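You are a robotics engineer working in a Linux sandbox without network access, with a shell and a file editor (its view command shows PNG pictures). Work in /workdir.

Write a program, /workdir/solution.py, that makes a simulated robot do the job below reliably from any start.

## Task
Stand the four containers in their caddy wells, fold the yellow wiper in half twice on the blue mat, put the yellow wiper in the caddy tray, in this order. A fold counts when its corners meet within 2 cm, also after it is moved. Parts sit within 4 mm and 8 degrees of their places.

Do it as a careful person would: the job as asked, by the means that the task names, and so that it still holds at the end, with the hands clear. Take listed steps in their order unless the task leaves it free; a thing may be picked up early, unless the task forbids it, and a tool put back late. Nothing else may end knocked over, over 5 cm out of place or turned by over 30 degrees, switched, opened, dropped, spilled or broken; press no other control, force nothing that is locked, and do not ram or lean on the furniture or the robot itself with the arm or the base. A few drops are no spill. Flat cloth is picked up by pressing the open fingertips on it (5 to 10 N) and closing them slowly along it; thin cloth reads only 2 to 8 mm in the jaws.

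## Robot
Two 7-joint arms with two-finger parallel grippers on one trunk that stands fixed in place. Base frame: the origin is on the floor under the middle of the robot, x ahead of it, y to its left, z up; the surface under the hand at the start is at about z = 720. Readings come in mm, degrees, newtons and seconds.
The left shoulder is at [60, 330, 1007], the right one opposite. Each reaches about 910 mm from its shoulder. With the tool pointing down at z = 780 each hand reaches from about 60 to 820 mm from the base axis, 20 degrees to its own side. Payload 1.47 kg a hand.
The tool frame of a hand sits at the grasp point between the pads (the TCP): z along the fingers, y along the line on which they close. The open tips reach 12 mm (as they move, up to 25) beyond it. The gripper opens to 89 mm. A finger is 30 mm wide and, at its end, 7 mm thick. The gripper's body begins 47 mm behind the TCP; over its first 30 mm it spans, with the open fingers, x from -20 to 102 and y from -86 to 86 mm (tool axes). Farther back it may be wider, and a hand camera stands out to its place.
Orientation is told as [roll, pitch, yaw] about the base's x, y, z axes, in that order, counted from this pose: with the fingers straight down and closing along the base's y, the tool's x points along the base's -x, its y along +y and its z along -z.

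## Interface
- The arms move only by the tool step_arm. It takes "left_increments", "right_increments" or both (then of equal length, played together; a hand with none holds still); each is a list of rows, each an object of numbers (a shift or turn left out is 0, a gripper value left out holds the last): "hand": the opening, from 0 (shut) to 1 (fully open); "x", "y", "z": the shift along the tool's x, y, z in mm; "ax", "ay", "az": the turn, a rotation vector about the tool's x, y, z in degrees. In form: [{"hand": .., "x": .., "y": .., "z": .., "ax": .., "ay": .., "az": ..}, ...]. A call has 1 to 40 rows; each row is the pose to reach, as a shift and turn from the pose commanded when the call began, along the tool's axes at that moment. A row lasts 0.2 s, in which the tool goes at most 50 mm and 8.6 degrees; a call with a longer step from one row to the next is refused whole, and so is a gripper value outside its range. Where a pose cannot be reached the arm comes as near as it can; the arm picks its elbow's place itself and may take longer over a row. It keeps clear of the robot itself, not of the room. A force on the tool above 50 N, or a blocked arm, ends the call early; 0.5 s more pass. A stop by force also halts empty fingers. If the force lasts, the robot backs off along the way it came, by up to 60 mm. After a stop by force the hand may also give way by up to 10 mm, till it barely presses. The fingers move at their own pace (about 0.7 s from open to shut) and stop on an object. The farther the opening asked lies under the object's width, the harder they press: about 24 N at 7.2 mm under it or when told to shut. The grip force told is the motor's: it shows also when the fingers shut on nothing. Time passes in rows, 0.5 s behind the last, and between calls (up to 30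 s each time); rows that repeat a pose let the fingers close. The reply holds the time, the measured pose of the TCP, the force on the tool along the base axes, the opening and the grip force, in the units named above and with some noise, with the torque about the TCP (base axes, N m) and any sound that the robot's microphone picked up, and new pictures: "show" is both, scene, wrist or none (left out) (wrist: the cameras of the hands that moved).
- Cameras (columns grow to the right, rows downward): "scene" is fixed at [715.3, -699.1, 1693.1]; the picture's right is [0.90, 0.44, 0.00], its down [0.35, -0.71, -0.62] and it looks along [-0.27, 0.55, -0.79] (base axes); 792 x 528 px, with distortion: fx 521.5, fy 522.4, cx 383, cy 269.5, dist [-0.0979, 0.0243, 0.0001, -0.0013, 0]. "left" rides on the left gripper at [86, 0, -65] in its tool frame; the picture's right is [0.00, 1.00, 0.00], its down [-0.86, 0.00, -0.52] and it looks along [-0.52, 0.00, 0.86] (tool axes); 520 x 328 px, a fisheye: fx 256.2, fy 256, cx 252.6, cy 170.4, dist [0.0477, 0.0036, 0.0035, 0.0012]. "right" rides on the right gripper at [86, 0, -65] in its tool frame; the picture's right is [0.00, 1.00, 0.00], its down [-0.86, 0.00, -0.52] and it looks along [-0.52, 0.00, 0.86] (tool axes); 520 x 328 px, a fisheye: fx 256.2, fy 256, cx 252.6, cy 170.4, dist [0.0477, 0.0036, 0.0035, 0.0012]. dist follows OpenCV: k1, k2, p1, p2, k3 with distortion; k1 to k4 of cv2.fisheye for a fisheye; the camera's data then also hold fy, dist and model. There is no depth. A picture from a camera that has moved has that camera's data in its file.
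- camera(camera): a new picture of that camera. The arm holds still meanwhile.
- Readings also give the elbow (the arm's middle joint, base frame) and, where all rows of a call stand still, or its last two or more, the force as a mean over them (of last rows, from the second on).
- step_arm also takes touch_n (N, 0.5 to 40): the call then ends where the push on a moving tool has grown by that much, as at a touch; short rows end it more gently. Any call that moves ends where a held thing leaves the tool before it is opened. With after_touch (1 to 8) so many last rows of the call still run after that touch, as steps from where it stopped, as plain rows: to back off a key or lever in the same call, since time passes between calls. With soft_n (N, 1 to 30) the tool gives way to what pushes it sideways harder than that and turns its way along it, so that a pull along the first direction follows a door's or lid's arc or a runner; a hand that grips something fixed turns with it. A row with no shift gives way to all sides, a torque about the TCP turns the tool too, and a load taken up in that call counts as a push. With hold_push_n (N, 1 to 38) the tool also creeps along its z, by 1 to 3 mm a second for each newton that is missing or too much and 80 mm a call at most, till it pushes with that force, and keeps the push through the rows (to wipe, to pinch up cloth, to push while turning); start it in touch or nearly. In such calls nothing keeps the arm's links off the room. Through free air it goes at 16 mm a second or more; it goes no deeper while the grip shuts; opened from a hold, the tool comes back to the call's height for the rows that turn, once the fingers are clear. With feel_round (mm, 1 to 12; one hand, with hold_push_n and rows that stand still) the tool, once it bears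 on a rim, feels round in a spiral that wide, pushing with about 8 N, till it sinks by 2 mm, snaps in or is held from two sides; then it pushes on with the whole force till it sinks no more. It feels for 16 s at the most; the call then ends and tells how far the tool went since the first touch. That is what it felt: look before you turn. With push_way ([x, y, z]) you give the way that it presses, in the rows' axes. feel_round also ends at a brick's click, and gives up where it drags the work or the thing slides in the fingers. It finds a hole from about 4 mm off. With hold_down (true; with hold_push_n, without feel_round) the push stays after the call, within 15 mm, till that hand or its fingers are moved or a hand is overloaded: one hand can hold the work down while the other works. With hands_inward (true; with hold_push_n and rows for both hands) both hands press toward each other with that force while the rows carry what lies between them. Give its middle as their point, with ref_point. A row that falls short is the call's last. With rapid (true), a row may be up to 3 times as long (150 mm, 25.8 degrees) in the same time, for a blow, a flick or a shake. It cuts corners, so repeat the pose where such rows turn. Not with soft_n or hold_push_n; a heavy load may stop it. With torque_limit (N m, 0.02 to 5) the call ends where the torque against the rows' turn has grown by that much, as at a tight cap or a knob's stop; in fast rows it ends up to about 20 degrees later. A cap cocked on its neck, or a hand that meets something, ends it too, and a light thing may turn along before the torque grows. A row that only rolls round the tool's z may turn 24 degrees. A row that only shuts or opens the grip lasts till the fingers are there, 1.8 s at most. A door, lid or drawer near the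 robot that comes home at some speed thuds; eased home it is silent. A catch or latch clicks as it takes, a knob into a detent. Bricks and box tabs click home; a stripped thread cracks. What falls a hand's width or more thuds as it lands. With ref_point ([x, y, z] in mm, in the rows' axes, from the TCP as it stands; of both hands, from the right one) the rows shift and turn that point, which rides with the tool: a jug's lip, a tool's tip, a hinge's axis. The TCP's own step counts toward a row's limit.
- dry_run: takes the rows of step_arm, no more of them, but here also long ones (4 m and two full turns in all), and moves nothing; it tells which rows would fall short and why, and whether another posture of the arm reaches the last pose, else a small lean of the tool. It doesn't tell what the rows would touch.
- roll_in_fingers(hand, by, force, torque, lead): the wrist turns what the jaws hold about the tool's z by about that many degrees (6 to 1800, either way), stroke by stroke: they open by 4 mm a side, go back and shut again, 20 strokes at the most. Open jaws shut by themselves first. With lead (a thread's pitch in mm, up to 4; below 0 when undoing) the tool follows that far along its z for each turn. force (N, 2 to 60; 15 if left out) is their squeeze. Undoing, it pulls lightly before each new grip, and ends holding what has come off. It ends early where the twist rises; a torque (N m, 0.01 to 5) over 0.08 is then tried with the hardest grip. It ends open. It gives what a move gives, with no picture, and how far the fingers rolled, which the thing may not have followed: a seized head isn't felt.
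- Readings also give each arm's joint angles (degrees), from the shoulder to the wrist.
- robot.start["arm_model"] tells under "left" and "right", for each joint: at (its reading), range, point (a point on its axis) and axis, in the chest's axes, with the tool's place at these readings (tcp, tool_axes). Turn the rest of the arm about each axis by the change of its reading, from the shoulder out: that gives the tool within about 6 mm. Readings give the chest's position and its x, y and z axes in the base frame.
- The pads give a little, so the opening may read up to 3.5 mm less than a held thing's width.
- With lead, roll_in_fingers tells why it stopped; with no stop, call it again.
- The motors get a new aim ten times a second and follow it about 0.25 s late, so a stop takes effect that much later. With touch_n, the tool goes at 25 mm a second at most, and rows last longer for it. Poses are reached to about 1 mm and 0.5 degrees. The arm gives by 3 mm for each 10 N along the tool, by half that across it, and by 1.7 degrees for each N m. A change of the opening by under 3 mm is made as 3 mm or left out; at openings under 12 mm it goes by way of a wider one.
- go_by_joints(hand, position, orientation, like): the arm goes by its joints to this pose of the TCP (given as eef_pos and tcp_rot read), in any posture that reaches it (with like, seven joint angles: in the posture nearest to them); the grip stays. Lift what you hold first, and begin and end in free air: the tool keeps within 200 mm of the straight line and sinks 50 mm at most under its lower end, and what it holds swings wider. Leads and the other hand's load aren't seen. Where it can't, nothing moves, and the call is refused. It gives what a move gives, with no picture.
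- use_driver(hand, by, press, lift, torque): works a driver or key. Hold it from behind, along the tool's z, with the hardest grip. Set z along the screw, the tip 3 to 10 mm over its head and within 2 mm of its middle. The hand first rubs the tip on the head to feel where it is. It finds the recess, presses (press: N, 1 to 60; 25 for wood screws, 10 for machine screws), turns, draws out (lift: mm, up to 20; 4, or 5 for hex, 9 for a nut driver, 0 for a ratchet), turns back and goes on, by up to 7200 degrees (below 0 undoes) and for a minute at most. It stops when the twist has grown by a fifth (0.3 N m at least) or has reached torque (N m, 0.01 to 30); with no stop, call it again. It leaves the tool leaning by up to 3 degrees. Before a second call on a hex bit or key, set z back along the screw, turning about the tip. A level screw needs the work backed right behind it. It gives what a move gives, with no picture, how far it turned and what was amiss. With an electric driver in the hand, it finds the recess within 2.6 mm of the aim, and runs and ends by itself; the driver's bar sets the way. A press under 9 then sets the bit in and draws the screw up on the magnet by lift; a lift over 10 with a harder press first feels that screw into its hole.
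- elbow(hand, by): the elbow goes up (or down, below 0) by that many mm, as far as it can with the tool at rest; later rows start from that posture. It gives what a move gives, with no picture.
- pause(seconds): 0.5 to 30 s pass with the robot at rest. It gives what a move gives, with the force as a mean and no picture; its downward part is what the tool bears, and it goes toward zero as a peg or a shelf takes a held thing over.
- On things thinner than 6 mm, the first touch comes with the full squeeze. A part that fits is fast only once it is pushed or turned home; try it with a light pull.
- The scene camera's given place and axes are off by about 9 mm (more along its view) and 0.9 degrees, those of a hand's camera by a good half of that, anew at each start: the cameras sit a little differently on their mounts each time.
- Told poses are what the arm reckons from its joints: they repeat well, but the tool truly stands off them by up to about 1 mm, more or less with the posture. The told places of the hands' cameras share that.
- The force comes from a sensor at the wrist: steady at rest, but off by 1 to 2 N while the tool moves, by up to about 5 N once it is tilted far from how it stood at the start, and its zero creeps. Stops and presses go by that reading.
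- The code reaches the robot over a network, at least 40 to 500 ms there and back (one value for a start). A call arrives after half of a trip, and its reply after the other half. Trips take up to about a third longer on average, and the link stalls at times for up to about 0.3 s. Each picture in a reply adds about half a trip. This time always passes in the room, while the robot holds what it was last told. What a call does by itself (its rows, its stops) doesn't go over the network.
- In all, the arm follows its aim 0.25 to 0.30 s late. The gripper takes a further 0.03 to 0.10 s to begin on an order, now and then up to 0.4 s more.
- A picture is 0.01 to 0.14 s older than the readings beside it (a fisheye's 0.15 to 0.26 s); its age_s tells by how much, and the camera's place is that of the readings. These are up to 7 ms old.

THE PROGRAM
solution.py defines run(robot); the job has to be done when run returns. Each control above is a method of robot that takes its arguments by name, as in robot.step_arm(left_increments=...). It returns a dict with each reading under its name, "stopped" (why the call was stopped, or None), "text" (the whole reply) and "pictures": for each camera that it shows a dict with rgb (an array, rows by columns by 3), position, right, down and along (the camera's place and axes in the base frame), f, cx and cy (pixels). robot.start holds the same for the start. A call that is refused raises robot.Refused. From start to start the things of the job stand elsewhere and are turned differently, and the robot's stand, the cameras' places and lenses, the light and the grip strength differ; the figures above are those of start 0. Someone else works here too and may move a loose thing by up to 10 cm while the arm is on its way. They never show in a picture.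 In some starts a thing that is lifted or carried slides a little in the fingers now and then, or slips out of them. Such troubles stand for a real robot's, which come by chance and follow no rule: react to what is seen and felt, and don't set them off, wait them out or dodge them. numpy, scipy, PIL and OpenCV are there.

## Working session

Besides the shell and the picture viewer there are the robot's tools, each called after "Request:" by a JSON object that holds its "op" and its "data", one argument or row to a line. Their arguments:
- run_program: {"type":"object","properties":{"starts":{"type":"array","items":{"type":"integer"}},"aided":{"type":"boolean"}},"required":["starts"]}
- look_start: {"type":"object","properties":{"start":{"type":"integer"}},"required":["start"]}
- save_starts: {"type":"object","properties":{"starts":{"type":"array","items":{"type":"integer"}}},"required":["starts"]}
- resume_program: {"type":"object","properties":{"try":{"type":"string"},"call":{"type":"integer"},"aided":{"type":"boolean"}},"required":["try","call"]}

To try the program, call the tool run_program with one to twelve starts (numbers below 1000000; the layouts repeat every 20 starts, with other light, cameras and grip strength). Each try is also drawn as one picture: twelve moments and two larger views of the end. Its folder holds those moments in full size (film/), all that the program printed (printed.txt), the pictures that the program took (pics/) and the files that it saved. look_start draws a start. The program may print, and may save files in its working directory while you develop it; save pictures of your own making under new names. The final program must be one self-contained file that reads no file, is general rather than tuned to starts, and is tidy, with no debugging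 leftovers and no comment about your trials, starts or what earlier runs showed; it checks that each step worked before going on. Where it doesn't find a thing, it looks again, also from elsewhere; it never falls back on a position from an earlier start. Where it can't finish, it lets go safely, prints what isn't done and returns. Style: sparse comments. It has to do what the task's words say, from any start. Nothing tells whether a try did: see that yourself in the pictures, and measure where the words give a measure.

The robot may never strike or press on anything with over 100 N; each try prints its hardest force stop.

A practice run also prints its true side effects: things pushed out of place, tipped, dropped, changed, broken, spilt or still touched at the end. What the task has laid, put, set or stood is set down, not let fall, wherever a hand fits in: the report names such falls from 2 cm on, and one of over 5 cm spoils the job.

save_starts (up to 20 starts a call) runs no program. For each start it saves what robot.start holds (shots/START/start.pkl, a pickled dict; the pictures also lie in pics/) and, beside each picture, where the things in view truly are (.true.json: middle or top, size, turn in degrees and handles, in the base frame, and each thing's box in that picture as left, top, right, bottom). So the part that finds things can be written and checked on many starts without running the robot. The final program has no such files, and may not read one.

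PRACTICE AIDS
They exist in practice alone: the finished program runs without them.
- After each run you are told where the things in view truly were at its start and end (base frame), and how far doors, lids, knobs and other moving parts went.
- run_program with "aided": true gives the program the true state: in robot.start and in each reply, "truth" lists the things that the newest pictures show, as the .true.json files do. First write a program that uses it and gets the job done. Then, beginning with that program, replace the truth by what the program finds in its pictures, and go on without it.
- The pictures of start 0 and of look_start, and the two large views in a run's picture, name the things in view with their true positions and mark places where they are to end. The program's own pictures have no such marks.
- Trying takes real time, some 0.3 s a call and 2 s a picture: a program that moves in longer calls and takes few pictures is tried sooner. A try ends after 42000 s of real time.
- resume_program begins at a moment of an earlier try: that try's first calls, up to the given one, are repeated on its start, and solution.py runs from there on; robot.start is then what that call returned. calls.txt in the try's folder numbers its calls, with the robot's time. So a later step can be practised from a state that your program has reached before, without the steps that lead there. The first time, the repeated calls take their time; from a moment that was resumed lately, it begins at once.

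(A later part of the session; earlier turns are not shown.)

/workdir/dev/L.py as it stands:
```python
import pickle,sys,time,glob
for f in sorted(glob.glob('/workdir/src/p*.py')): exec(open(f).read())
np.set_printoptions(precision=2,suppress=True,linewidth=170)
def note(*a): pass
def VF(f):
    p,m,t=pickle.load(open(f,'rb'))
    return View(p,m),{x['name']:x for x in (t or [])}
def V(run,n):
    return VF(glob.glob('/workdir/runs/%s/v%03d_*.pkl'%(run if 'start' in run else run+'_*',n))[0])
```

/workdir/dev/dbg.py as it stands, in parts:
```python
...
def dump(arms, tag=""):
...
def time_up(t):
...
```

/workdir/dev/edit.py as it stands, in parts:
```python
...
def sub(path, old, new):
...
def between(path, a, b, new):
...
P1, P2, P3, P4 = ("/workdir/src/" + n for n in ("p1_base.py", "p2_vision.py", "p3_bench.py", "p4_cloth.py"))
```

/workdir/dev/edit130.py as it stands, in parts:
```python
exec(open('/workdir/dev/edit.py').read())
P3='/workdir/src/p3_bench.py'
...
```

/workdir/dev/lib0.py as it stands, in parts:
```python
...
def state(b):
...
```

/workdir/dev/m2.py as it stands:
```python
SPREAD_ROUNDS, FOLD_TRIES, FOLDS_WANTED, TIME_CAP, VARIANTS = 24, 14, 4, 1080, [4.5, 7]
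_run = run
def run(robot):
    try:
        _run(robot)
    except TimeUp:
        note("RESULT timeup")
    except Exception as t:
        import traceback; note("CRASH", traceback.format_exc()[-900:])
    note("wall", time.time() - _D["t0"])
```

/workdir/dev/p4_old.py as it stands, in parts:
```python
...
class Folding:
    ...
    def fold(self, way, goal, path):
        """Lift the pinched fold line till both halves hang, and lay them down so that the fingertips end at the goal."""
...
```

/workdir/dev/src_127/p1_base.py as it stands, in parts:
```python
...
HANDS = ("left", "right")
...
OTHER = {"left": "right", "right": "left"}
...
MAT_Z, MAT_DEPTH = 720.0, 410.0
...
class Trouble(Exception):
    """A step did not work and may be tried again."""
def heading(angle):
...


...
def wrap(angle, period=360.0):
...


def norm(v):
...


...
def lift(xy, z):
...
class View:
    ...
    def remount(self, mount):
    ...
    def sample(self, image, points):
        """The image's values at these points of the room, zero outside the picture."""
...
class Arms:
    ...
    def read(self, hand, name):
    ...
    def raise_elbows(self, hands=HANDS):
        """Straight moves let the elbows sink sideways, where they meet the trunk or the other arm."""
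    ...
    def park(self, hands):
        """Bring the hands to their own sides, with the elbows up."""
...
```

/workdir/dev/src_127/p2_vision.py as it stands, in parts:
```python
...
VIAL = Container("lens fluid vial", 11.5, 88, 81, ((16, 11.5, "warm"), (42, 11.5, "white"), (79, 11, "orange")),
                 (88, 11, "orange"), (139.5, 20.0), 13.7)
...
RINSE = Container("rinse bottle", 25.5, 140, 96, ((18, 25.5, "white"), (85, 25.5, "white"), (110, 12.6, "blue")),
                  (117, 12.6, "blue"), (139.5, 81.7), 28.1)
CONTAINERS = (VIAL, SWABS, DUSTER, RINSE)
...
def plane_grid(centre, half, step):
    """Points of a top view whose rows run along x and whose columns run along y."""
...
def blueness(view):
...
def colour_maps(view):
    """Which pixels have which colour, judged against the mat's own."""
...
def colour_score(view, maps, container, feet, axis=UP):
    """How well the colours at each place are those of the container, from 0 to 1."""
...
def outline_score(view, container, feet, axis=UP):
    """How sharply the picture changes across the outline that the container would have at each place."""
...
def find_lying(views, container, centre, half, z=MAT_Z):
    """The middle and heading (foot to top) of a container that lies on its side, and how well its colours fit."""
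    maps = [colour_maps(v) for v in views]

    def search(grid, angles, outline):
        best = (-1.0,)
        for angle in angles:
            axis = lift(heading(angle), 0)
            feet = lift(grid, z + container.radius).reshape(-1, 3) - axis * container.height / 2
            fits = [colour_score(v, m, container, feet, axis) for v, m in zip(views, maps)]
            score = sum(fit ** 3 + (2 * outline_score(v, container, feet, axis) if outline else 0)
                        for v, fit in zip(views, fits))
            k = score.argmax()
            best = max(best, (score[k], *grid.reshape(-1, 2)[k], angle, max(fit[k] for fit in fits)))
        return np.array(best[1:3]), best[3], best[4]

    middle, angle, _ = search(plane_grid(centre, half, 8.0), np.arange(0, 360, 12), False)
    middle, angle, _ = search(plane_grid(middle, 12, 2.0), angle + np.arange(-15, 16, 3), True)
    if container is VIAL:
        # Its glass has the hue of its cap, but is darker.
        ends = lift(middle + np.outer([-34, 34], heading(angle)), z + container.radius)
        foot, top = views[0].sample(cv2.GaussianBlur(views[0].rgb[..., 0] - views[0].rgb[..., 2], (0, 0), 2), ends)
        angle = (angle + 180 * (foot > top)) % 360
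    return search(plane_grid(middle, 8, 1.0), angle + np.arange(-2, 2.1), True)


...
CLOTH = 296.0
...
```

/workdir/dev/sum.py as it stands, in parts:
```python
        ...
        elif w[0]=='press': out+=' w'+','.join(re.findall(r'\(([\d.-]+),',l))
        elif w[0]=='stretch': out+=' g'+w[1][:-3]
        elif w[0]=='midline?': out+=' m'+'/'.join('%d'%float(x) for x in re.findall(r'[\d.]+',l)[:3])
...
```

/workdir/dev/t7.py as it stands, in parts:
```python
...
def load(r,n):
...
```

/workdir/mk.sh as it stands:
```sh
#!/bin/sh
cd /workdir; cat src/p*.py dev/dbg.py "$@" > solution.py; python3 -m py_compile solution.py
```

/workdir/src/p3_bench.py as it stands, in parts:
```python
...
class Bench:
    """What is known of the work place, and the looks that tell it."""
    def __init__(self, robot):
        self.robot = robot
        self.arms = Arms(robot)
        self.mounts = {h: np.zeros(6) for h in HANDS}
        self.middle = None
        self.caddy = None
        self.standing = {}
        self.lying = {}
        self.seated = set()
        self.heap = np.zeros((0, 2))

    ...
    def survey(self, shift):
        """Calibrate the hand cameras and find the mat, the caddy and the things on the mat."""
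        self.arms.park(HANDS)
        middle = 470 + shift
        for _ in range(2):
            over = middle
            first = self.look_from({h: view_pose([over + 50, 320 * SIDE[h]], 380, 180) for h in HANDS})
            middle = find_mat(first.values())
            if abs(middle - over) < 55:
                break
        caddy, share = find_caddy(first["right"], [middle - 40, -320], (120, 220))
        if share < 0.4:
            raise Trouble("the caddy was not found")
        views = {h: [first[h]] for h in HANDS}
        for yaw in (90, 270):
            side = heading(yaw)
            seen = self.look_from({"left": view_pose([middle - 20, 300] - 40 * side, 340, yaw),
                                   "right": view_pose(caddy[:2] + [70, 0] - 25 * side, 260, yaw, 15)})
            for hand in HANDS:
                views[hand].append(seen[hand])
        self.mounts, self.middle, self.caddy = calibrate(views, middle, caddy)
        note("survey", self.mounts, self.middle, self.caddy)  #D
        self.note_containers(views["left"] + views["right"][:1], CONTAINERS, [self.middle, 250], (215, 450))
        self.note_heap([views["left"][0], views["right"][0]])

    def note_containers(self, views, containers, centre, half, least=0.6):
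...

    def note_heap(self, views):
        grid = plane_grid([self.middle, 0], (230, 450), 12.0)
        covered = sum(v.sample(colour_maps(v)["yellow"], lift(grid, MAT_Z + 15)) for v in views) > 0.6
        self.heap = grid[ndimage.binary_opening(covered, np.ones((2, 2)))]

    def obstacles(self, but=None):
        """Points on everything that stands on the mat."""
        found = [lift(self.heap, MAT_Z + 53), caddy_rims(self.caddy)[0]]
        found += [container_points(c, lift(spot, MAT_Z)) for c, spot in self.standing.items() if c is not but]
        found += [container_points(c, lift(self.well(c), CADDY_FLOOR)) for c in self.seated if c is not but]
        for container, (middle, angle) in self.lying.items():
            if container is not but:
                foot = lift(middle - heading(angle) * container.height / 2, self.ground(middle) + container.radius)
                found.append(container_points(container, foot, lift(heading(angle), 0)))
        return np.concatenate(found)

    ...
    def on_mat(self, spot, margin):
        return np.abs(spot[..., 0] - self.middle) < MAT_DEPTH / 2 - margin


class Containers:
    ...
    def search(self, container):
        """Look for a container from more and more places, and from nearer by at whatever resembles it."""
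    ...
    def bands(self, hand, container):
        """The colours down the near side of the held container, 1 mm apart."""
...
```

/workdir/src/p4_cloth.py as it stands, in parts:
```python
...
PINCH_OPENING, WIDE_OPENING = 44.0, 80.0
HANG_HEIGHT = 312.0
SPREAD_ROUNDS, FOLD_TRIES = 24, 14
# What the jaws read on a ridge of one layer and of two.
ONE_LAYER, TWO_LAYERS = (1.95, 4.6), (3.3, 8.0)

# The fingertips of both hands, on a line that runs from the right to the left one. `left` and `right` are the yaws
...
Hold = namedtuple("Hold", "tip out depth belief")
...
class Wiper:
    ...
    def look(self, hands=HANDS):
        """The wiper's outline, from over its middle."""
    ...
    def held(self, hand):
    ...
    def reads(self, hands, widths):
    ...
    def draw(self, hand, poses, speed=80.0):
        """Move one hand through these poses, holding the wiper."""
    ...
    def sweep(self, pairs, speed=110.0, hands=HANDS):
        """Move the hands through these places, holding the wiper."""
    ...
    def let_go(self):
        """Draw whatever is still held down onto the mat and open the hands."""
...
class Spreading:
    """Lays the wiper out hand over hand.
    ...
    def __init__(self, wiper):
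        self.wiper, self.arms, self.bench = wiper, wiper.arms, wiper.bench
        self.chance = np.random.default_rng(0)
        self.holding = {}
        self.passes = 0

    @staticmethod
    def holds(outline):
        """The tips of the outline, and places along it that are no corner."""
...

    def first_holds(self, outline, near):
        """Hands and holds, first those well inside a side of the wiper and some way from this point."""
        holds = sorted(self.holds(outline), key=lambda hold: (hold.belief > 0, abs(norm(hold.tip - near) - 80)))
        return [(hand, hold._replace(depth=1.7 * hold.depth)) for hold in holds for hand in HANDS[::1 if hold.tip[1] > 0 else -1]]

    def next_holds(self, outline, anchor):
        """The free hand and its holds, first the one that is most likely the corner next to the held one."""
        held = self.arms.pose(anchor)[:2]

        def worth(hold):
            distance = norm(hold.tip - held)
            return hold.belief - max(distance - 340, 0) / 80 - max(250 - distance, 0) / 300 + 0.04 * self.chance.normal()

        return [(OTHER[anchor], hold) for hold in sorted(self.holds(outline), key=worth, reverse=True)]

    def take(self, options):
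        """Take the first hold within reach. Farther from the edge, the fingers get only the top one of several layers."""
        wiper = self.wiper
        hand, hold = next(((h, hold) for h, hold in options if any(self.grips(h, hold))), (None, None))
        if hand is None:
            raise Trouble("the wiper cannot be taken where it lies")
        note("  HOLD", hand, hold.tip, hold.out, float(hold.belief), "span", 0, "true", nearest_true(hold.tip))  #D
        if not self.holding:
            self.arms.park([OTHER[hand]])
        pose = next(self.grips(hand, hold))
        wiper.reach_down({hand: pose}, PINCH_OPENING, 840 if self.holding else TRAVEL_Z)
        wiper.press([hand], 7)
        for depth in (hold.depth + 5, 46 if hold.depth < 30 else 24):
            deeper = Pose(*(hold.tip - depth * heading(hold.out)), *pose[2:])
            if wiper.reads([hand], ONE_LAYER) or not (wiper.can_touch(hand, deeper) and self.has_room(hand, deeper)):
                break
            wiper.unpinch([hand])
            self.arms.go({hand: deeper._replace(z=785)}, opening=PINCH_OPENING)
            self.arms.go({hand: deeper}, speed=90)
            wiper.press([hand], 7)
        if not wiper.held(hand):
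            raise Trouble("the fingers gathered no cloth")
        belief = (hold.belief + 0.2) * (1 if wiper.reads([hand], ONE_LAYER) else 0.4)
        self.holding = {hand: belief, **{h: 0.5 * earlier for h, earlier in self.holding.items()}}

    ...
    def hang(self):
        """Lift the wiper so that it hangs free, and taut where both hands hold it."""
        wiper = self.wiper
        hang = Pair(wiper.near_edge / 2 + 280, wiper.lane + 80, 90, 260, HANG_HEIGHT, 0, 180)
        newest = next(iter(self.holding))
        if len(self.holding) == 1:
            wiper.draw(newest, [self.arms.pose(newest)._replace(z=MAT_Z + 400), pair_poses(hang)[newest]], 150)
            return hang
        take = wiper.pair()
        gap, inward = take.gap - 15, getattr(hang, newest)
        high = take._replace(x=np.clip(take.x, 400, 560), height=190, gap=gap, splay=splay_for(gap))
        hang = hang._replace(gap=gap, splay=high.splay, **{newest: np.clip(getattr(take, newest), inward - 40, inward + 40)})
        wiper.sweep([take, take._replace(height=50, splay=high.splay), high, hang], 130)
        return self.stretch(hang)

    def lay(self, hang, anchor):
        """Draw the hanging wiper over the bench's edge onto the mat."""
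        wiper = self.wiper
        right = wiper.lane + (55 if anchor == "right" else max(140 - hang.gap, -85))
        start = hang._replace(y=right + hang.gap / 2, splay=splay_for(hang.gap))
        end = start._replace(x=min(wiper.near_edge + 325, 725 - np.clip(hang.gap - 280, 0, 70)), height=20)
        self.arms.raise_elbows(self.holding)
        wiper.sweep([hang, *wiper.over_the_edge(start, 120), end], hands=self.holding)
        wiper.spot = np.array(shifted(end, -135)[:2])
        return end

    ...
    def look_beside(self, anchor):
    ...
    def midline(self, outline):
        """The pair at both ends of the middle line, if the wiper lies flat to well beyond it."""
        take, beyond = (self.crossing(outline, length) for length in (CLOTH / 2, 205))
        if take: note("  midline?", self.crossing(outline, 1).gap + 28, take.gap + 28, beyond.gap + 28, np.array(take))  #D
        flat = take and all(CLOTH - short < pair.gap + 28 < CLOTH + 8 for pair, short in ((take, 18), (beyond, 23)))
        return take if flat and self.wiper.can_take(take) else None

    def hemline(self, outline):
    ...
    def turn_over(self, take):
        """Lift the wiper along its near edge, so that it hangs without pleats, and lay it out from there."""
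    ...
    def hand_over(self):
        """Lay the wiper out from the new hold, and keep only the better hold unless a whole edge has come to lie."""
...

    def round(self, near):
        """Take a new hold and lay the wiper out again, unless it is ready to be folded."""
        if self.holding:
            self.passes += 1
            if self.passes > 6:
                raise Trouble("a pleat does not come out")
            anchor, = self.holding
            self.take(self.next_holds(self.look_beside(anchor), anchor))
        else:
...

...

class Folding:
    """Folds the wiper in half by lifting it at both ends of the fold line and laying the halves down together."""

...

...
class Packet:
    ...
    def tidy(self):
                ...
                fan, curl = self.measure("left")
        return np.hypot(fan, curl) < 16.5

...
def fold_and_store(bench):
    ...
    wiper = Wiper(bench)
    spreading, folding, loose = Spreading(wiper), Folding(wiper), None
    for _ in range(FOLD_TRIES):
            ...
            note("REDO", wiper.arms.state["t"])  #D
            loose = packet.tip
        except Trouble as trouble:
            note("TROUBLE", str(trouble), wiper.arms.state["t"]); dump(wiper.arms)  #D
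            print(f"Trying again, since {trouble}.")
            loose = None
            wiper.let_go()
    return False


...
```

View /workdir/dev/m.png

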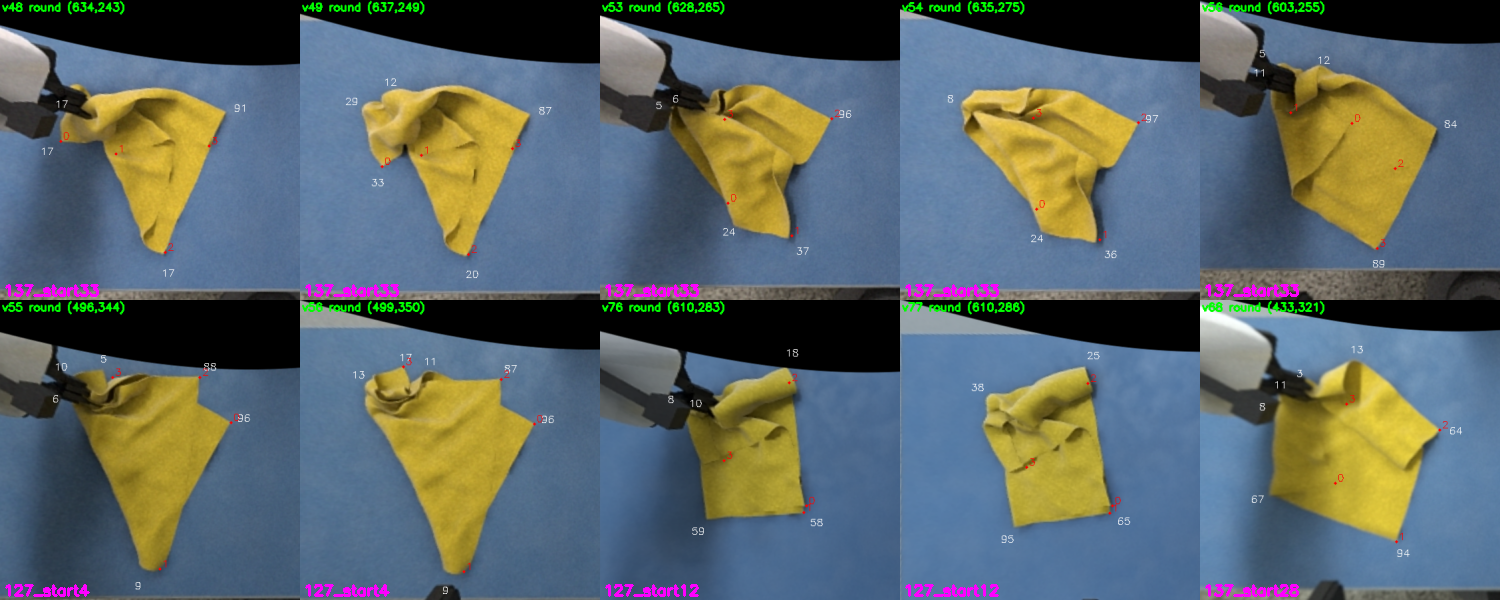

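```bash
cd /workdir; cp -r src dev/src_137; cat dev/edit.py; cat > dev/edit138.py <<'E'
exec(open('/workdir/dev/edit.py').read())
between(P2, '    def search(grid, angles, outline):', '    if container is VIAL:', '''    def search(grid, angles, outline, pivot=0.0):
        best = (-1.0,)
        for angle in angles:
            axis, middles = lift(heading(angle), 0), grid.reshape(-1, 2) - pivot * heading(angle)
            feet = lift(middles, z + container.radius) - axis * container.height / 2
            fits = [colour_score(v, m, container, feet, axis) for v, m in zip(views, maps)]
            score = sum(fit ** 3 + (2 * outline_score(v, container, feet, axis) if outline else 0)
                        for v, fit in zip(views, fits))
            k = score.argmax()
            best = max(best, (score[k], *middles[k], angle, max(fit[k] for fit in fits)))
        return np.array(best[1:3]), best[3], best[4]

    middle, angle, _ = search(plane_grid(centre, half, 8.0), np.arange(0, 360, 12), False)
    # Anything pale beside the cap has the colour of a white body, so the outline decides which way it points.
    cap = container.bands[-1][0] - container.height / 2
    middle, angle, _ = search(plane_grid(middle + cap * heading(angle), 24, 3.0), np.arange(0, 360, 5), True, cap)
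    middle, angle, _ = search(plane_grid(middle, 12, 2.0), angle + np.arange(-6, 7, 2), True)
''')
sub(P3, '''        self.middle = None
''', '''        self.middle = self.ends = None
''')
sub(P3, '''        self.note_heap([views["left"][0], views["right"][0]])
''', '''        self.note_mat([views["left"][0], views["right"][0]])
''')
between(P3, '    def note_heap(self, views):', '    def obstacles(', '''    def note_mat(self, views):
        """Where the mat ends, and where the wiper covers it."""
        grid = plane_grid([self.middle, 0], (204, 900), 12.0)
        blue = np.any([v.sample(blueness(v), lift(grid, MAT_Z)) > 0.12 for v in views], 0)
        self.ends = np.percentile(grid[0, blue.mean(0) >= blue.mean(), 1], [0, 100])
        covered = sum(v.sample(colour_maps(v)["yellow"], lift(grid, MAT_Z + 15)) for v in views) > 0.6
        self.heap = grid[ndimage.binary_opening(covered, np.ones((2, 2))) & self.on_mat(grid, 0)]

''')
sub(P3, '''        return np.abs(spot[..., 0] - self.middle) < MAT_DEPTH / 2 - margin
''', '''        return np.all(np.abs(spot - [self.middle, self.ends.mean()]) + margin < [MAT_DEPTH / 2, np.ptp(self.ends) / 2 - 20], -1)
''')

sub(P4, '''ONE_LAYER, TWO_LAYERS = (1.95, 4.6), (3.3, 8.0)
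''', '''ONE_LAYER, TWO_LAYERS = (1.95, 4.2), (3.3, 8.6)
''')
sub(P4, '''        self.holding = {}
        self.passes = 0
''', '''        self.holding = {}
        self.passes = 0
        self.crumpled = True
''')
between(P4, '    def first_holds(self, outline, near):', '    def next_holds(', '''    def first_holds(self, outline, known):
        """Hands and holds: those known to be good, then the sides of a crumpled wiper or the tips of any other."""
        def worth(hold):
            return (-(hold.belief > 0) if self.crumpled else min(hold.belief, 0.9)) + 0.1 * self.chance.normal()

        return [(hand, hold) for hold in [*known, *sorted(self.holds(outline), key=worth, reverse=True)] for hand in HANDS]

''')
sub(P4, '''(-(hold.belief > 0) if self.crumpled else min(hold.belief, 0.9))''', '''(-np.sign(hold.belief) if self.crumpled else min(hold.belief, 0.9))''')
sub(P4, '''        for depth in (hold.depth + 5, 46 if hold.depth < 30 else 24):
''', '''        self.crumpled = False
        for depth in (hold.depth + 5, hold.depth + 28) if hold.belief or not wiper.held(hand) else ():
''')
sub(P4, '''        if len(self.holding) == 1:
            wiper.draw(''', '''        if len(self.holding) == 1:
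            self.arms.park([OTHER[newest]])
            wiper.draw(''')
sub(P4, '''        self.arms.raise_elbows(self.holding)
        wiper.sweep([hang, *wiper.over''', '''        if "right" not in self.holding:
            start, end = start._replace(y=start.y - 270), end._replace(y=end.y - 40)
        self.arms.raise_elbows(self.holding)
        wiper.sweep([hang, *wiper.over''')
sub(P4, 'pair.gap + 28 < CLOTH + 8', 'pair.gap + 28 < CLOTH + 4')
between(P4, '    def round(self, near):', 'class Folding:', '''    def round(self, known):
        """Take a new hold and lay the wiper out again, unless it is ready to be folded."""
        if self.holding:
            self.passes += 1
            if self.passes > 6:
                raise Trouble("a pleat does not come out")
            anchor, = self.holding
            outline = self.look_beside(anchor)
            note("  BULK", outline.depth.max())  #D
            if outline.depth.max() > BUNDLE_RADIUS:
                self.take(self.next_holds(outline, anchor))
            elif self.passes > 1 and self.wiper.reads([anchor], ONE_LAYER):
                # What is rolled up between two hands unrolls when it hangs from one.
                self.passes = 0
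            else:
                raise Trouble("the wiper lies in a bundle")
        else:
            outline, self.passes = self.wiper.look(), 0
            if take := self.midline(outline):
                return take
            if take := self.hemline(outline):
                return self.turn_over(take)
            self.take(self.first_holds(outline, known))
        return self.hand_over()

    def run(self, known):
        """Spread the wiper, beginning with a known hold if there is one; gives the pair that takes it for the first fold."""
        self.holding = {}
        for count in range(SPREAD_ROUNDS):
            note("ROUND", count, "t", self.arms.state["t"], self.holding); time_up(self.arms.state["t"] + (0 if count else 150))  #D
            try:
                if take := self.round([] if count else known):
                    return take
            except Trouble as trouble:
                note("TROUBLE", str(trouble), self.arms.state["t"]); dump(self.arms)  #D
                print(f"Taking the wiper anew, since {trouble}.")
                self.holding = {}
                self.wiper.let_go()
        raise Trouble("the wiper does not lie flat")


''')
sub(P4, 'HANG_HEIGHT = 312.0\n', 'HANG_HEIGHT, BUNDLE_RADIUS = 312.0, 56.0\n')
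sub(P4, 'return np.hypot(fan, curl) < 16.5', 'return np.hypot(fan, curl) < 19')
sub(P4, 'Spreading(wiper), Folding(wiper), None', 'Spreading(wiper), Folding(wiper), []')
sub(P4, '            loose = packet.tip\n', '            loose = [Hold(packet.tip, packet.diagonal, 44, 0.5)]\n')
sub(P4, '            loose = None\n', '            loose = []\n')
E
python3 dev/edit138.py; sed -i "s/        elif w\[0\]=='stretch'/        elif w[0]=='BULK': out+=' b'+w[1][:-3]\n        elif w[0]=='stretch'/" dev/sum.py
cat > dev/t12.py <<'E'
exec(open('/workdir/dev/L.py').read())
import re
names={c.name:c for c in CONTAINERS}; n=bad=0; t0=time.time()
for f in sorted(glob.glob('/workdir/runs/*/log.txt')):
    run=f.split('/')[-2]
    for l in open(f):
        m=re.match(r"  lying\? (.*?) \[(.*?)\] (\S+) (\S+) \('v(\d+)', (.*)\)",l)
        if not m or m[6]=='None' or int(run[:3])<100: continue
        try: v,t=V(run,int(m[5]))
        except Exception: continue
        c=names[m[1]]; T=t.get(c.name)
        if not T or T.get('tilt',0)<60: continue
        mid=np.array(m[2].split(),float); z=T['centre'][2]-c.radius
        p,a,fit=find_lying([v],c,mid,110,724 if z>722.5 else 720)
        e=p-T['centre'][:2]; n+=1
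        if norm(e)>6 or norm(eval(m[6]))>6 or abs(wrap(a-float(m[3])))>10: print(run,m[5],c.name,'old',m[6],m[3],m[4],'new',e,a,round(fit,2),'z',z,T['tilt'])
print(n,(time.time()-t0)/n)
E
python3 dev/t12.py
```

```text
import re
def sub(path, old, new):
    s = open(path).read()
    assert s.count(old) == 1, (path, s.count(old), old[:70])
    open(path, "w").write(s.replace(old, new))
def between(path, a, b, new):
    s = open(path).read()
    assert s.count(a) == 1, (path, s.count(a), a)
    i = s.index(a); j = s.index(b, i + 1)
    open(path, "w").write(s[:i] + new + s[j:])
P1, P2, P3, P4 = ("/workdir/src/" + n for n in ("p1_base.py", "p2_vision.py", "p3_bench.py", "p4_cloth.py"))
112_start13 28 swab canister old [-1.1, -16.0] 180.00 1.00 new [0.17 0.03] 198.0 1.0 z 723.5 89
112_start13 31 swab canister old [1.9, -17.0] 177.00 1.00 new [ 1.19 -0.61] 198.0 1.0 z 723.5 89
112_start13 33 swab canister old [-1.1, -20.0] 176.00 1.00 new [ 0.17 -1.25] 198.0 1.0 z 723.5 89
115_start19 11 lens fluid vial old [-50.6, 31.0] -10.00 0.77 new [-0.36 -1.52] 107.0 0.98 z 720.5 90
115_start19 50 lens fluid vial old [-1.6, 4.0] 287.00 0.86 new [-0.36 -1.52] 107.0 0.97 z 720.5 90
116_start8 36 lens fluid vial old [0.7, 1.0] 290.00 0.97 new [ 1.86 -2.6 ] 109.0 0.98 z 720.5 90
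116_start8 44 lens fluid vial old [2.7, 0.0] 218.00 0.98 new [-0.8  -2.07] 38.0 0.97 z 720.5 90
116_start8 46 lens fluid vial old [0.7, 1.0] 218.00 0.99 new [-0.8  -0.07] 38.0 1.0 z 720.5 90
116_start8 50 lens fluid vial old [0.7, 1.0] 218.00 1.00 new [-0.8  -0.07] 38.0 1.0 z 720.5 90
116_start8 51 lens fluid vial old [2.7, 0.0] 219.00 0.98 new [ 0.2  -1.93] 38.0 0.99 z 720.5 90
116_start8 52 lens fluid vial old [0.7, -2.0] 135.00 0.99 new [-0.63 -1.26] 314.0 1.0 z 720.5 90
116_start8 54 lens fluid vial old [1.7, -1.0] 135.00 0.98 new [0.37 0.74] 315.0 1.0 z 719.5 90
116_start8 68 lens fluid vial old [5.7, -5.0] 135.00 0.97 new [0.27 0.18] 315.0 1.0 z 719.5 90
116_start8 70 lens fluid vial old [4.7, -4.0] 135.00 0.97 new [0.27 0.18] 316.0 1.0 z 719.5 90
116_start8 73 lens fluid vial old [5.7, -5.0] 135.00 0.98 new [0.27 1.18] 315.0 0.99 z 719.5 90
116_start8 75 lens fluid vial old [5.7, -4.0] 136.00 0.98 new [1.03 0.26] 315.0 1.0 z 719.5 90
116_start8 78 lens fluid vial old [4.7, -4.0] 135.00 0.98 new [0.27 0.18] 315.0 0.99 z 719.5 90
116_start8 80 lens fluid vial old [4.7, -4.0] 135.00 0.98 new [0.27 0.18] 315.0 0.99 z 719.5 90
116_start8 83 lens fluid vial old [5.7, -4.0] 136.00 0.99 new [1.03 0.26] 315.0 0.99 z 719.5 90
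116_start8 85 lens fluid vial old [5.7, -4.0] 135.00 0.97 new [1.03 0.26] 315.0 1.0 z 719.5 90
116_start8 89 lens fluid vial old [-5.3, 3.0] 315.00 1.00 new [-0.97 -1.74] 135.0 1.0 z 719.5 90
116_start8 91 lens fluid vial old [-4.3, 3.0] 315.00 0.99 new [ 0.03 -1.74] 135.0 0.99 z 719.5 90
123_start9 37 lens fluid vial old [-44.6, 22.0] 350.00 0.86 new [ 0.16 -0.48] 284.0 0.99 z 720.5 90
127_start10 28 rinse bottle old [-0.5, 0.0] 101.00 1.00 new [  9.68 -35.22] 87.0 0.97 z 719.5 90
137_start20 26 swab canister old [-5.5, -89.0] 86.00 1.00 new [0.72 1.58] 266.0 1.0 z 719.5 89
137_start20 57 swab canister old [-10.5, -88.0] 82.00 0.99 new [ 0.33 -0.37] 266.0 1.0 z 719.5 89
137_start20 58 swab canister old [-22.5, -101.0] 70.00 0.99 new [ 0.33 -0.37] 266.0 1.0 z 719.5 89
137_start20 66 swab canister old [-6.5, -89.0] 86.00 1.00 new [ 0.13 -0.42] 266.0 1.0 z 719.5 89
137_start20 68 swab canister old [-9.5, -88.0] 83.00 1.00 new [ 0.33 -0.37] 266.0 1.0 z 719.5 89
137_start20 75 swab canister old [-9.5, -87.0] 82.00 1.00 new [0.33 0.63] 266.0 1.0 z 719.5 89
137_start20 76 swab canister old [-13.5, -103.0] 79.00 0.99 new [ 0.33 -0.37] 266.0 1.0 z 719.5 89
137_start20 77 swab canister old [-14.5, -104.0] 78.00 1.00 new [ 0.33 -0.37] 266.0 0.99 z 719.5 89
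137_start20 113 swab canister old [-10.5, -89.0] 82.00 0.99 new [-0.08 -1.2 ] 266.0 1.0 z 719.5 89
137_start20 114 swab canister old [-11.5, -104.0] 81.00 0.97 new [ 0.33 -0.37] 266.0 1.0 z 719.5 89
137_start20 115 swab canister old [-10.5, -105.0] 81.00 1.00 new [ 0.72 -0.92] 266.0 1.0 z 719.5 89
137_start20 127 swab canister old [-14.5, -84.0] 76.00 0.99 new [0.72 1.58] 266.0 1.0 z 719.5 89
137_start20 129 swab canister old [-9.5, -89.0] 83.00 1.00 new [ 0.33 -0.37] 266.0 1.0 z 719.5 89
137_start20 130 swab canister old [-11.5, -104.0] 82.00 0.97 new [-0.28 -0.92] 266.0 1.0 z 719.5 89
137_start20 133 swab canister old [-2.5, -88.0] 89.00 1.00 new [-0.08 -0.2 ] 266.0 1.0 z 719.5 89
137_start20 134 swab canister old [-10.5, -104.0] 82.00 0.99 new [-0.28  0.08] 266.0 1.0 z 719.5 89
137_start20 135 swab canister old [-10.5, -105.0] 82.00 0.99 new [-0.28 -0.92] 266.0 1.0 z 719.5 89
137_start20 137 swab canister old [-15.5, -84.0] 75.00 1.00 new [-0.28  1.58] 265.0 1.0 z 719.5 89
137_start20 139 swab canister old [-9.5, -88.0] 83.00 1.00 new [0.33 0.63] 266.0 1.0 z 719.5 89
137_start20 148 swab canister old [-6.5, -89.0] 86.00 1.00 new [0.72 0.08] 266.0 1.0 z 719.5 89
137_start20 150 swab canister old [-10.5, -88.0] 81.00 1.00 new [-0.08 -0.2 ] 266.0 1.0 z 719.5 89
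126 0.49115800857543945
```

```bash
cd /workdir; grep "lying?" runs/127_start10/log.txt; cat > /tmp/t.py <<'E'
exec(open('/workdir/dev/L.py').read())
v,t=V('127_start10',28); c=RINSE; T=t[c.name]; print(T['centre'])
m=colour_maps(v)
for mid,a in ((np.array(T['centre'][:2]),101),(np.array(T['centre'][:2])+[9.68,-35.22],87)):
    ax=lift(heading(a),0); f=lift([mid],720+c.radius)-ax*70
    print(colour_score(v,m,c,f,ax),outline_score(v,c,f,ax))
for dx in (0,3,5): print(find_lying([v],c,np.array(T['centre'][:2])+dx,110))
cv2.imwrite('/workdir/dev/m.png',np.hstack([v.rgb[...,::-1],np.dstack([m['blue'],m['white'],m['white']])*255]).astype(np.uint8))
E
python3 /tmp/t.py
```

```text
  lying? rinse bottle [ 535.5 -128. ] 101.00 1.00 ('v28', [-0.5, 0.0])
  lying? rinse bottle [ 535.5 -128. ] 102.00 0.96 ('v39', [-0.5, 0.0])
  lying? rinse bottle [ 569.5 -119. ] 270.00 0.95 ('v40', [0.5, 1.0])
  lying? rinse bottle [ 547.9 -166.5] 95.00 0.90 ('v45', [-20.1, -43.5])
[536.0, -128.0, 745.0]
[1.] [0.58]
[0.97] [0.41]
(array([ 535.59, -128.35]), np.float64(101.0), np.float64(0.9911356866359711))
(array([ 546.18, -163.22]), np.float64(88.0), np.float64(0.9663740545511246))
(array([ 535.76, -128.61]), np.float64(101.0), np.float64(0.9861783683300018))
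```

View /workdir/dev/m.png

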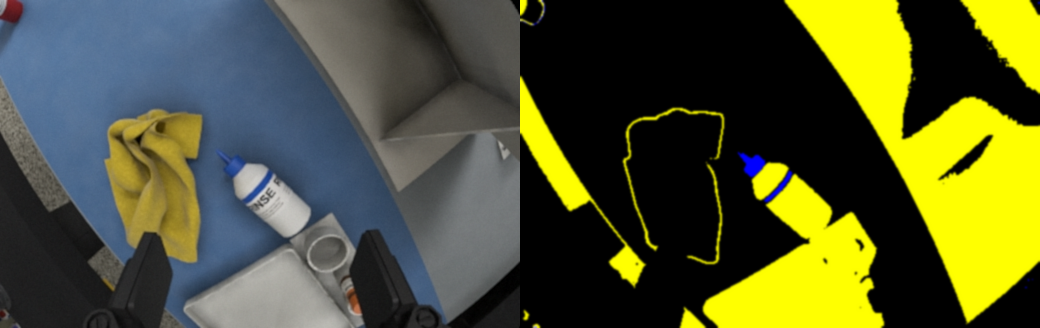

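```bash
cd /workdir; python3 - <<'E'
exec(open('/workdir/dev/edit.py').read())
sub(P2,'plane_grid(middle + cap * heading(angle), 24, 3.0), np.arange(0, 360, 5)','plane_grid(middle + cap * heading(angle), 45, 3.0), np.arange(0, 360, 6)')
E
python3 dev/t12.py | grep -v "116_start8\|137_start20.*new \[ \?-\?0\.\S* \+-\?[01]\."; cat > /tmp/t.py <<'E'
exec(open('/workdir/dev/L.py').read())
for d in sorted(glob.glob('/workdir/runs/1[23]7_start*')):
    run=d.split('/')[-1]
    b=Bench.__new__(Bench); b.mounts,b.middle,b.caddy,heap=pickle.load(open(d+'/bench.pkl','rb'))
    L=open(d+'/log.txt').read(); n=int(L.split("('v")[1].split("'")[0])
    vs=[V(run,n-5)[0],V(run,n-4)[0]]
    for v,h in zip(vs,HANDS): v.remount(b.mounts[h])
    b.note_mat(vs); print(run,b.ends-b.caddy[1]-310,len(b.heap),len(heap))
E
python3 /tmp/t.py; cat dev/mock.py | head -70
```

```text
112_start13 28 swab canister old [-1.1, -16.0] 180.00 1.00 new [-0.32 -0.45] 198.0 1.0 z 723.5 89
112_start13 31 swab canister old [1.9, -17.0] 177.00 1.00 new [ 0.7  -0.09] 198.0 1.0 z 723.5 89
112_start13 33 swab canister old [-1.1, -20.0] 176.00 1.00 new [-0.32 -0.74] 198.0 0.99 z 723.5 89
115_start19 11 lens fluid vial old [-50.6, 31.0] -10.00 0.77 new [-0.6 -1. ] 107.0 0.98 z 720.5 90
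115_start19 50 lens fluid vial old [-1.6, 4.0] 287.00 0.86 new [-0.6 -1. ] 107.0 0.98 z 720.5 90
123_start9 37 lens fluid vial old [-44.6, 22.0] 350.00 0.86 new [-0.06 -0.05] 285.0 0.99 z 720.5 90
126 1.0863619058851213
127_start10 [-594.13  593.87] 185 182
127_start11 [-592.13  583.87] 176 181
127_start12 [-592.5  583.5] 167 167
127_start13 [-582.26  593.74] 171 171
127_start14 [-585.54  590.46] 175 173
127_start15 [-582.57  593.43] 180 180
127_start16 [-584.42  591.58] 171 173
127_start18 [-579.91  584.09] 164 166
127_start19 [-589.59  586.41] 168 169
127_start4 [-585.94  590.06] 180 186
127_start6 [-592.13  583.87] 168 168
127_start9 [-583.92  592.08] 189 189
137_start20 [-583.68  592.32] 182 183
137_start21 [-592.63  583.37] 188 187
137_start22 [-589.13  586.87] 170 163
137_start23 [-581.7  582.3] 173 167
137_start24 [-586.01  589.99] 176 184
137_start25 [-593.25  594.75] 172 172
137_start27 [-582.99  593.01] 185 183
137_start28 [-584.23  591.77] 179 181
137_start31 [-591.4  584.6] 181 186
137_start33 [-582.75  593.25] 175 173
137_start37 [-583.13  592.87] 184 183
137_start38 [-592.83  583.17] 163 166
import sys,os,pickle,glob
os.makedirs('/tmp/mock_start0',exist_ok=True); os.chdir('/tmp/mock_start0')
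exec(open('/workdir/solution.py').read())
PIC=pickle.load(open('/workdir/runs/115_start5/v047_right.pkl','rb'))[0]
FOLDS_WANTED=1
def note(*a): print(*[("%.2f" % x if isinstance(x, (float, np.floating)) else x) for x in a])
class Mock:
    class Refused(Exception): pass
    def __init__(s):
        s.p={'left':np.array([380,550,1020.]),'right':np.array([380,-480,1020.])}; s.R={h:tool_axes(180) for h in HANDS}
        s.w={h:89. for h in HANDS}; s.t=0; s.j={h:0. for h in HANDS}; s.poly=None; s.start=s.reply()
    def pose(s,h):
        r,p,y=Rotation.from_matrix(s.R[h]*[-1,1,-1]).as_euler('xyz',degrees=True); return Pose(*s.p[h],y,p,r)
    def reply(s):
        d=dict(t=s.t,stopped=None,text='')
        for h in HANDS:
            q=s.pose(h); gap=norm(s.p['left']-s.p['right'])
            d.update({h+'_eef_pos':s.p[h].copy(),h+'_tcp_rot':[q.roll,q.pitch,q.yaw],h+'_grip_width':s.w[h],h+'_gripper_force':20,h+'_force':[0,-SIDE[h]*2*(gap>268),0],h+'_joint angles':[0]*6+[SIDE[h]*s.j[h]],h+'_elbow':SHOULDER[h]})
        return d
    def step_arm(s,**k):
        base={h:(s.p[h].copy(),s.R[h].copy()) for h in HANDS}; warn=set()
        n=max(len(k.get(h+'_increments',[])) for h in HANDS)
        for i in range(n):
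            for h in HANDS:
                if h+'_increments' not in k: continue
                r=k[h+'_increments'][i]; p,R=base[h]
                s.p[h]=p+R@[r.get(a,0) for a in 'xyz']; s.R[h]=R@Rotation.from_rotvec([r.get('a'+a,0) for a in 'xyz'],degrees=True).as_matrix()
                if 'hand' in r: s.w[h]=max(r['hand']*89,np.random.choice([3.5,3.5,9]))
                q=s.pose(h); s.j[h]+=wrap(wrist_turn(h,q)-s.j[h])
                if not 168<arm_span(h,q)<649: warn.add((h,'span',int(arm_span(h,q))//10*10))
                if abs(s.j[h])>160: warn.add((h,'wrist',int(s.j[h])//10*10))
                if q.x<178 and abs(q.y)<120 and q.z<1100 : warn.add((h,'body',int(q.x)//20*20))
                g=B.clearance([q],44,B.obstacles())[0]
                if g<6: warn.add((h,'gap',int(g)))
            L,Rr=s.pose('left'),s.pose('right')
            pts=np.concatenate([np.array(list(itertools.product(np.linspace(lo[0],hi[0],5),np.linspace(-hi[1],hi[1],5),np.linspace(lo[2],hi[2],5)))) for lo,hi in hand_boxes(10)])@s.R['left'].T+s.p['left']
            m=B.middle; B.middle=2000; g=B.clearance([Rr],10,pts)[0]; B.middle=m
            if g<8: warn.add(('hands',int(g)))
        if warn: print('     WARN',sorted(warn,key=str),[np.round(s.pose(h)).astype(int).tolist() for h in HANDS],[f.name for f in __import__('traceback').extract_stack()[-7:-3]])
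        s.t+=0.2*n+0.7
        return s.reply()
    def go_by_joints(s,hand,position,orientation,like):
        s.p[hand]=np.array(position); s.R[hand]=tool_axes(180); return s.reply()
    def camera(s,camera):
        R=s.R[camera]; pic=dict(PIC,position=s.p[camera]+R@CAMERA_MOUNT,right=R@[0,1,0],down=R@unit(np.array([-.86,0,-.52])),along=R@unit(np.array([-.52,0,.86])))
        v=View(pic); poly=np.array(s.poly(),float)
        pts=np.concatenate([np.linspace(a,b,30) for a,b in zip(poly,np.roll(poly,-1,0))])
        im=np.zeros((328,520,3),np.uint8); im[:]=(85,125,170)
        cv2.fillPoly(im,[(v.project(lift(pts,722))*16).astype(np.int32)],(200,170,40),cv2.LINE_AA,4)
        return dict(pictures={camera:dict(pic,rgb=im)})
def box(c,a,hx,hy): return np.array(c)+turned([(-hx,-hy),(hx,-hy),(hx,hy),(-hx,hy)],a)
for mx,my in eval(sys.argv[1]):
    print('=====',mx,my)
    M=Mock(); B=Bench(M); B.middle=mx; B.caddy=np.array([mx-60,my-310,0.]); B.seated=set(CONTAINERS); B.heap=np.array([[mx-30.,my]])
    st=dict(n=0,poly=box((mx-30,my),30,80,90))
    M.poly=lambda: st['poly']
    def wrapf(cls,name,after):
        f=cls.__dict__.get('_o'+name) or getattr(cls,name); setattr(cls,'_o'+name,f)
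        def g(self,*a):
            r=f(self,*a); after(self,r,*a); return r
        setattr(cls,name,g)
    def a1(self,r,anchor):
        tip=fingertips(self.arms.pose(anchor))[:2]; s=SIDE[anchor]; c=tip+285*heading(180+50*s)
        st['poly']=[tip,c,c+200*heading(180+140*s)]
    def a2(self,end,*a):
        st['n']+=1
        k=st['n']-int(sys.argv[2])
        st['poly']=box((end.x-115,end.y),3,128,146) if k>0 else np.array([(-245,-147),(10,-120),(10,120),(-245,147)])+end[:2] if k==0 else box((end.x-100,end.y),20,80,120)
    wrapf(Spreading,'draw_aside',a1); wrapf(Spreading,'lay',a2)
    wrapf(Folding,'first',lambda self,r,*a: st.update(poly=box(self.wiper.spot,12,147,72)))
```

```bash
cd /workdir; sed -i '1s/.*/SPREAD_ROUNDS, FOLD_TRIES, FOLDS_WANTED, TIME_CAP, VARIANTS = 24, 14, 2, 1500, [4.5, 7]/' dev/m2.py; ./mk.sh dev/m2.py; python3 dev/mock.py "[(430,70),(430,-130),(630,-30)]" 3 2>&1 | grep -v "press\|rect\|midline" | cut -c1-230 | head -90
```

```text
===== 430 70
ROUND 0 t 0 {}
  HOLD left [427.9 182.2] 59.18 0.00 span 0 true None
ROUND 1 t 36.20 {'left': 0.2}
  BULK 68.88
  HOLD right [339.3 169.3] -174.89 1.37 span 0 true None
  stretch 273.85 2.00 0.00
ROUND 2 t 93.10 {'right': np.float64(1.567451882382343)}
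  BULK 68.68
  HOLD left [339.1 220.3] 174.80 1.39 span 0 true None
  stretch 270.21 2.00 0.00
     WARN [('left', 'gap', 4)] [[574, 302, 756, 130, 0, 0], [360, 38, 1031, 180, 19, 0]] ['round', 'hand_over', 'put_down', 'move']
     WARN [('left', 'gap', 4)] [[574, 302, 756, 130, 0, 0], [360, 38, 1031, 180, 19, 0]] ['round', 'hand_over', 'put_down', 'release']
ROUND 3 t 128.90 {}
ROUND 4 t 155.70 {}
FLAT 161.10
VARIANT 7
     WARN [('hands', 6)] [[389, 193, 792, -78, -1, 0], [413, 81, 792, 102, -1, 0]] ['pinch', 'reach_down', 'go', 'move']
     WARN [('hands', 6)] [[389, 193, 747, -78, -1, 0], [413, 81, 747, 102, -1, 0]] ['pinch', 'reach_down', 'go', 'move']
     WARN [('hands', 6)] [[389, 193, 747, -78, -1, 0], [413, 81, 747, 102, -1, 0]] ['g', 'second', 'gather', 'pinch']
     WARN [('hands', 7), ('right', 'wrist', -160), ('right', 'wrist', -170)] [[322, 198, 754, -89, -4, -30], [322, 81, 754, 89, -4, 30]] ['fold_and_store', 'g', 'second', 'sweep']
  PACKET size [147.5 147.5] stagger 3.50 heel 2.87 diagonal 134.94 true None
  MEASURE v12 fan 2.89 curl 1.52 true None
  PACKET size [145.5 147. ] stagger 2.50 heel 1.76 diagonal 135.04 true None
  PACKET size [146. 146.] stagger 2.50 heel 2.93 diagonal 115.25 true None
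  MEASURE v16 fan 2.77 curl -1.96 true None
PASSED 1
True 290.30000000000024
===== 430 -130
ROUND 0 t 0 {}
  HOLD left [427.9 -17.8] 59.18 0.00 span 0 true None
ROUND 1 t 35.20 {'left': 0.08000000000000002}
  BULK 68.88
  HOLD right [339.3  69.6] -174.89 1.37 span 0 true None
  stretch 273.85 2.00 0.00
ROUND 2 t 91.70 {'right': np.float64(0.626980752952937)}
  BULK 68.68
  HOLD left [339.1 120.6] 174.80 1.39 span 0 true None
  stretch 272.85 2.00 0.00
     WARN [('left', 'gap', 4)] [[574, 205, 756, 130, 0, 0], [360, -59, 1031, 180, 19, 0]] ['round', 'hand_over', 'put_down', 'move']
     WARN [('left', 'gap', 4)] [[574, 205, 756, 130, 0, 0], [360, -59, 1031, 180, 19, 0]] ['round', 'hand_over', 'put_down', 'release']
ROUND 3 t 136.80 {}
ROUND 4 t 163.60 {}
FLAT 169.00
VARIANT 4.50
     WARN [('hands', 6)] [[389, 93, 792, -78, -1, 0], [413, -19, 792, 102, -1, 0]] ['pinch', 'reach_down', 'go', 'move']
     WARN [('hands', 6)] [[389, 93, 747, -78, -1, 0], [413, -19, 747, 102, -1, 0]] ['pinch', 'reach_down', 'go', 'move']
     WARN [('hands', 6)] [[389, 93, 747, -78, -1, 0], [413, -19, 747, 102, -1, 0]] ['g', 'second', 'gather', 'pinch']
     WARN [('hands', 6)] [[389, 93, 747, -78, -1, 0], [413, -19, 747, 102, -1, 0]] ['fold_and_store', 'g', 'second', 'gather']
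     WARN [('hands', 6)] [[389, 93, 765, -78, -1, 0], [413, -19, 765, 102, -1, 0]] ['gather', 'unpinch', 'rise', 'move']
     WARN [('hands', 6)] [[389, 93, 790, -78, -1, 0], [413, -19, 790, 102, -1, 0]] ['gather', 'unpinch', 'rise', 'move']
     WARN [('hands', 6)] [[389, 93, 900, -78, -1, 0], [413, -19, 900, 102, -1, 0]] ['pinch', 'reach_down', 'rise', 'move']
     WARN [('hands', 6)] [[389, 93, 792, -78, -1, 0], [413, -19, 792, 102, -1, 0]] ['pinch', 'reach_down', 'go', 'move']
     WARN [('hands', 6)] [[389, 93, 747, -78, -1, 0], [413, -19, 747, 102, -1, 0]] ['pinch', 'reach_down', 'go', 'move']
     WARN [('hands', 6)] [[389, 93, 747, -78, -1, 0], [413, -19, 747, 102, -1, 0]] ['g', 'second', 'gather', 'pinch']
     WARN [('hands', 7)] [[322, 99, 754, -89, -4, -30], [322, -19, 754, 89, -4, 30]] ['fold_and_store', 'g', 'second', 'sweep']
  PACKET size [147.5 147.5] stagger 3.50 heel 2.87 diagonal 134.94 true None
  MEASURE v28 fan 1.86 curl 2.17 true None
  PACKET size [145.5 147. ] stagger 2.50 heel 1.76 diagonal 135.04 true None
  PACKET size [146. 146.] stagger 2.50 heel 2.92 diagonal 115.24 true None
  MEASURE v32 fan 2.79 curl -1.96 true None
PASSED 2
True 290.60000000000014
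===== 630 -30
ROUND 0 t 0 {}
  HOLD left [627.9  82.2] 59.18 0.00 span 0 true None
ROUND 1 t 35.00 {'left': 0.2}
  BULK 69.03
  HOLD right [514.1  70.3] -175.63 1.38 span 0 true None
  stretch 269.66 2.00 0.00
ROUND 2 t 71.20 {'right': np.float64(1.5833111346255861)}
  BULK 69.30
  HOLD left [514. 120.] 175.30 1.38 span 0 true None
  stretch 269.88 2.00 0.00
ROUND 3 t 106.40 {}
ROUND 4 t 133.20 {}
FLAT 139.20
VARIANT 7
     WARN [('hands', 6)] [[589, 218, 792, -78, -1, 0], [613, 106, 792, 102, -1, 0]] ['pinch', 'reach_down', 'go', 'move']
     WARN [('hands', 6)] [[589, 218, 747, -78, -1, 0], [613, 106, 747, 102, -1, 0]] ['pinch', 'reach_down', 'go', 'move']
     WARN [('hands', 6)] [[589, 218, 747, -78, -1, 0], [613, 106, 747, 102, -1, 0]] ['g', 'second', 'gather', 'pinch']
     WARN [('hands', 7)] [[497, 99, 771, -89, -4, -27], [497, -19, 771, 89, -4, 27]] ['fold_and_store', 'g', 'second', 'sweep']
  PACKET size [147.5 147.5] stagger 3.50 heel 2.87 diagonal 134.94 true None
  MEASURE v44 fan 1.86 curl 2.17 true None
  PACKET size [145.5 147. ] stagger 2.50 heel 1.76 diagonal 135.04 true None
  PACKET size [146. 146.] stagger 2.50 heel 2.93 diagonal 115.25 true None
  MEASURE v48 fan 2.77 curl -1.95 true None
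PASSED 3
True 247.80000000000018
```

```bash
cd /workdir; sed -i '1s/.*/SPREAD_ROUNDS, FOLD_TRIES, FOLDS_WANTED, TIME_CAP, VARIANTS = 24, 14, 3, 1400, [4.5, 7]/' dev/m2.py; ./mk.sh dev/m2.py
```

```text
(no output)
```

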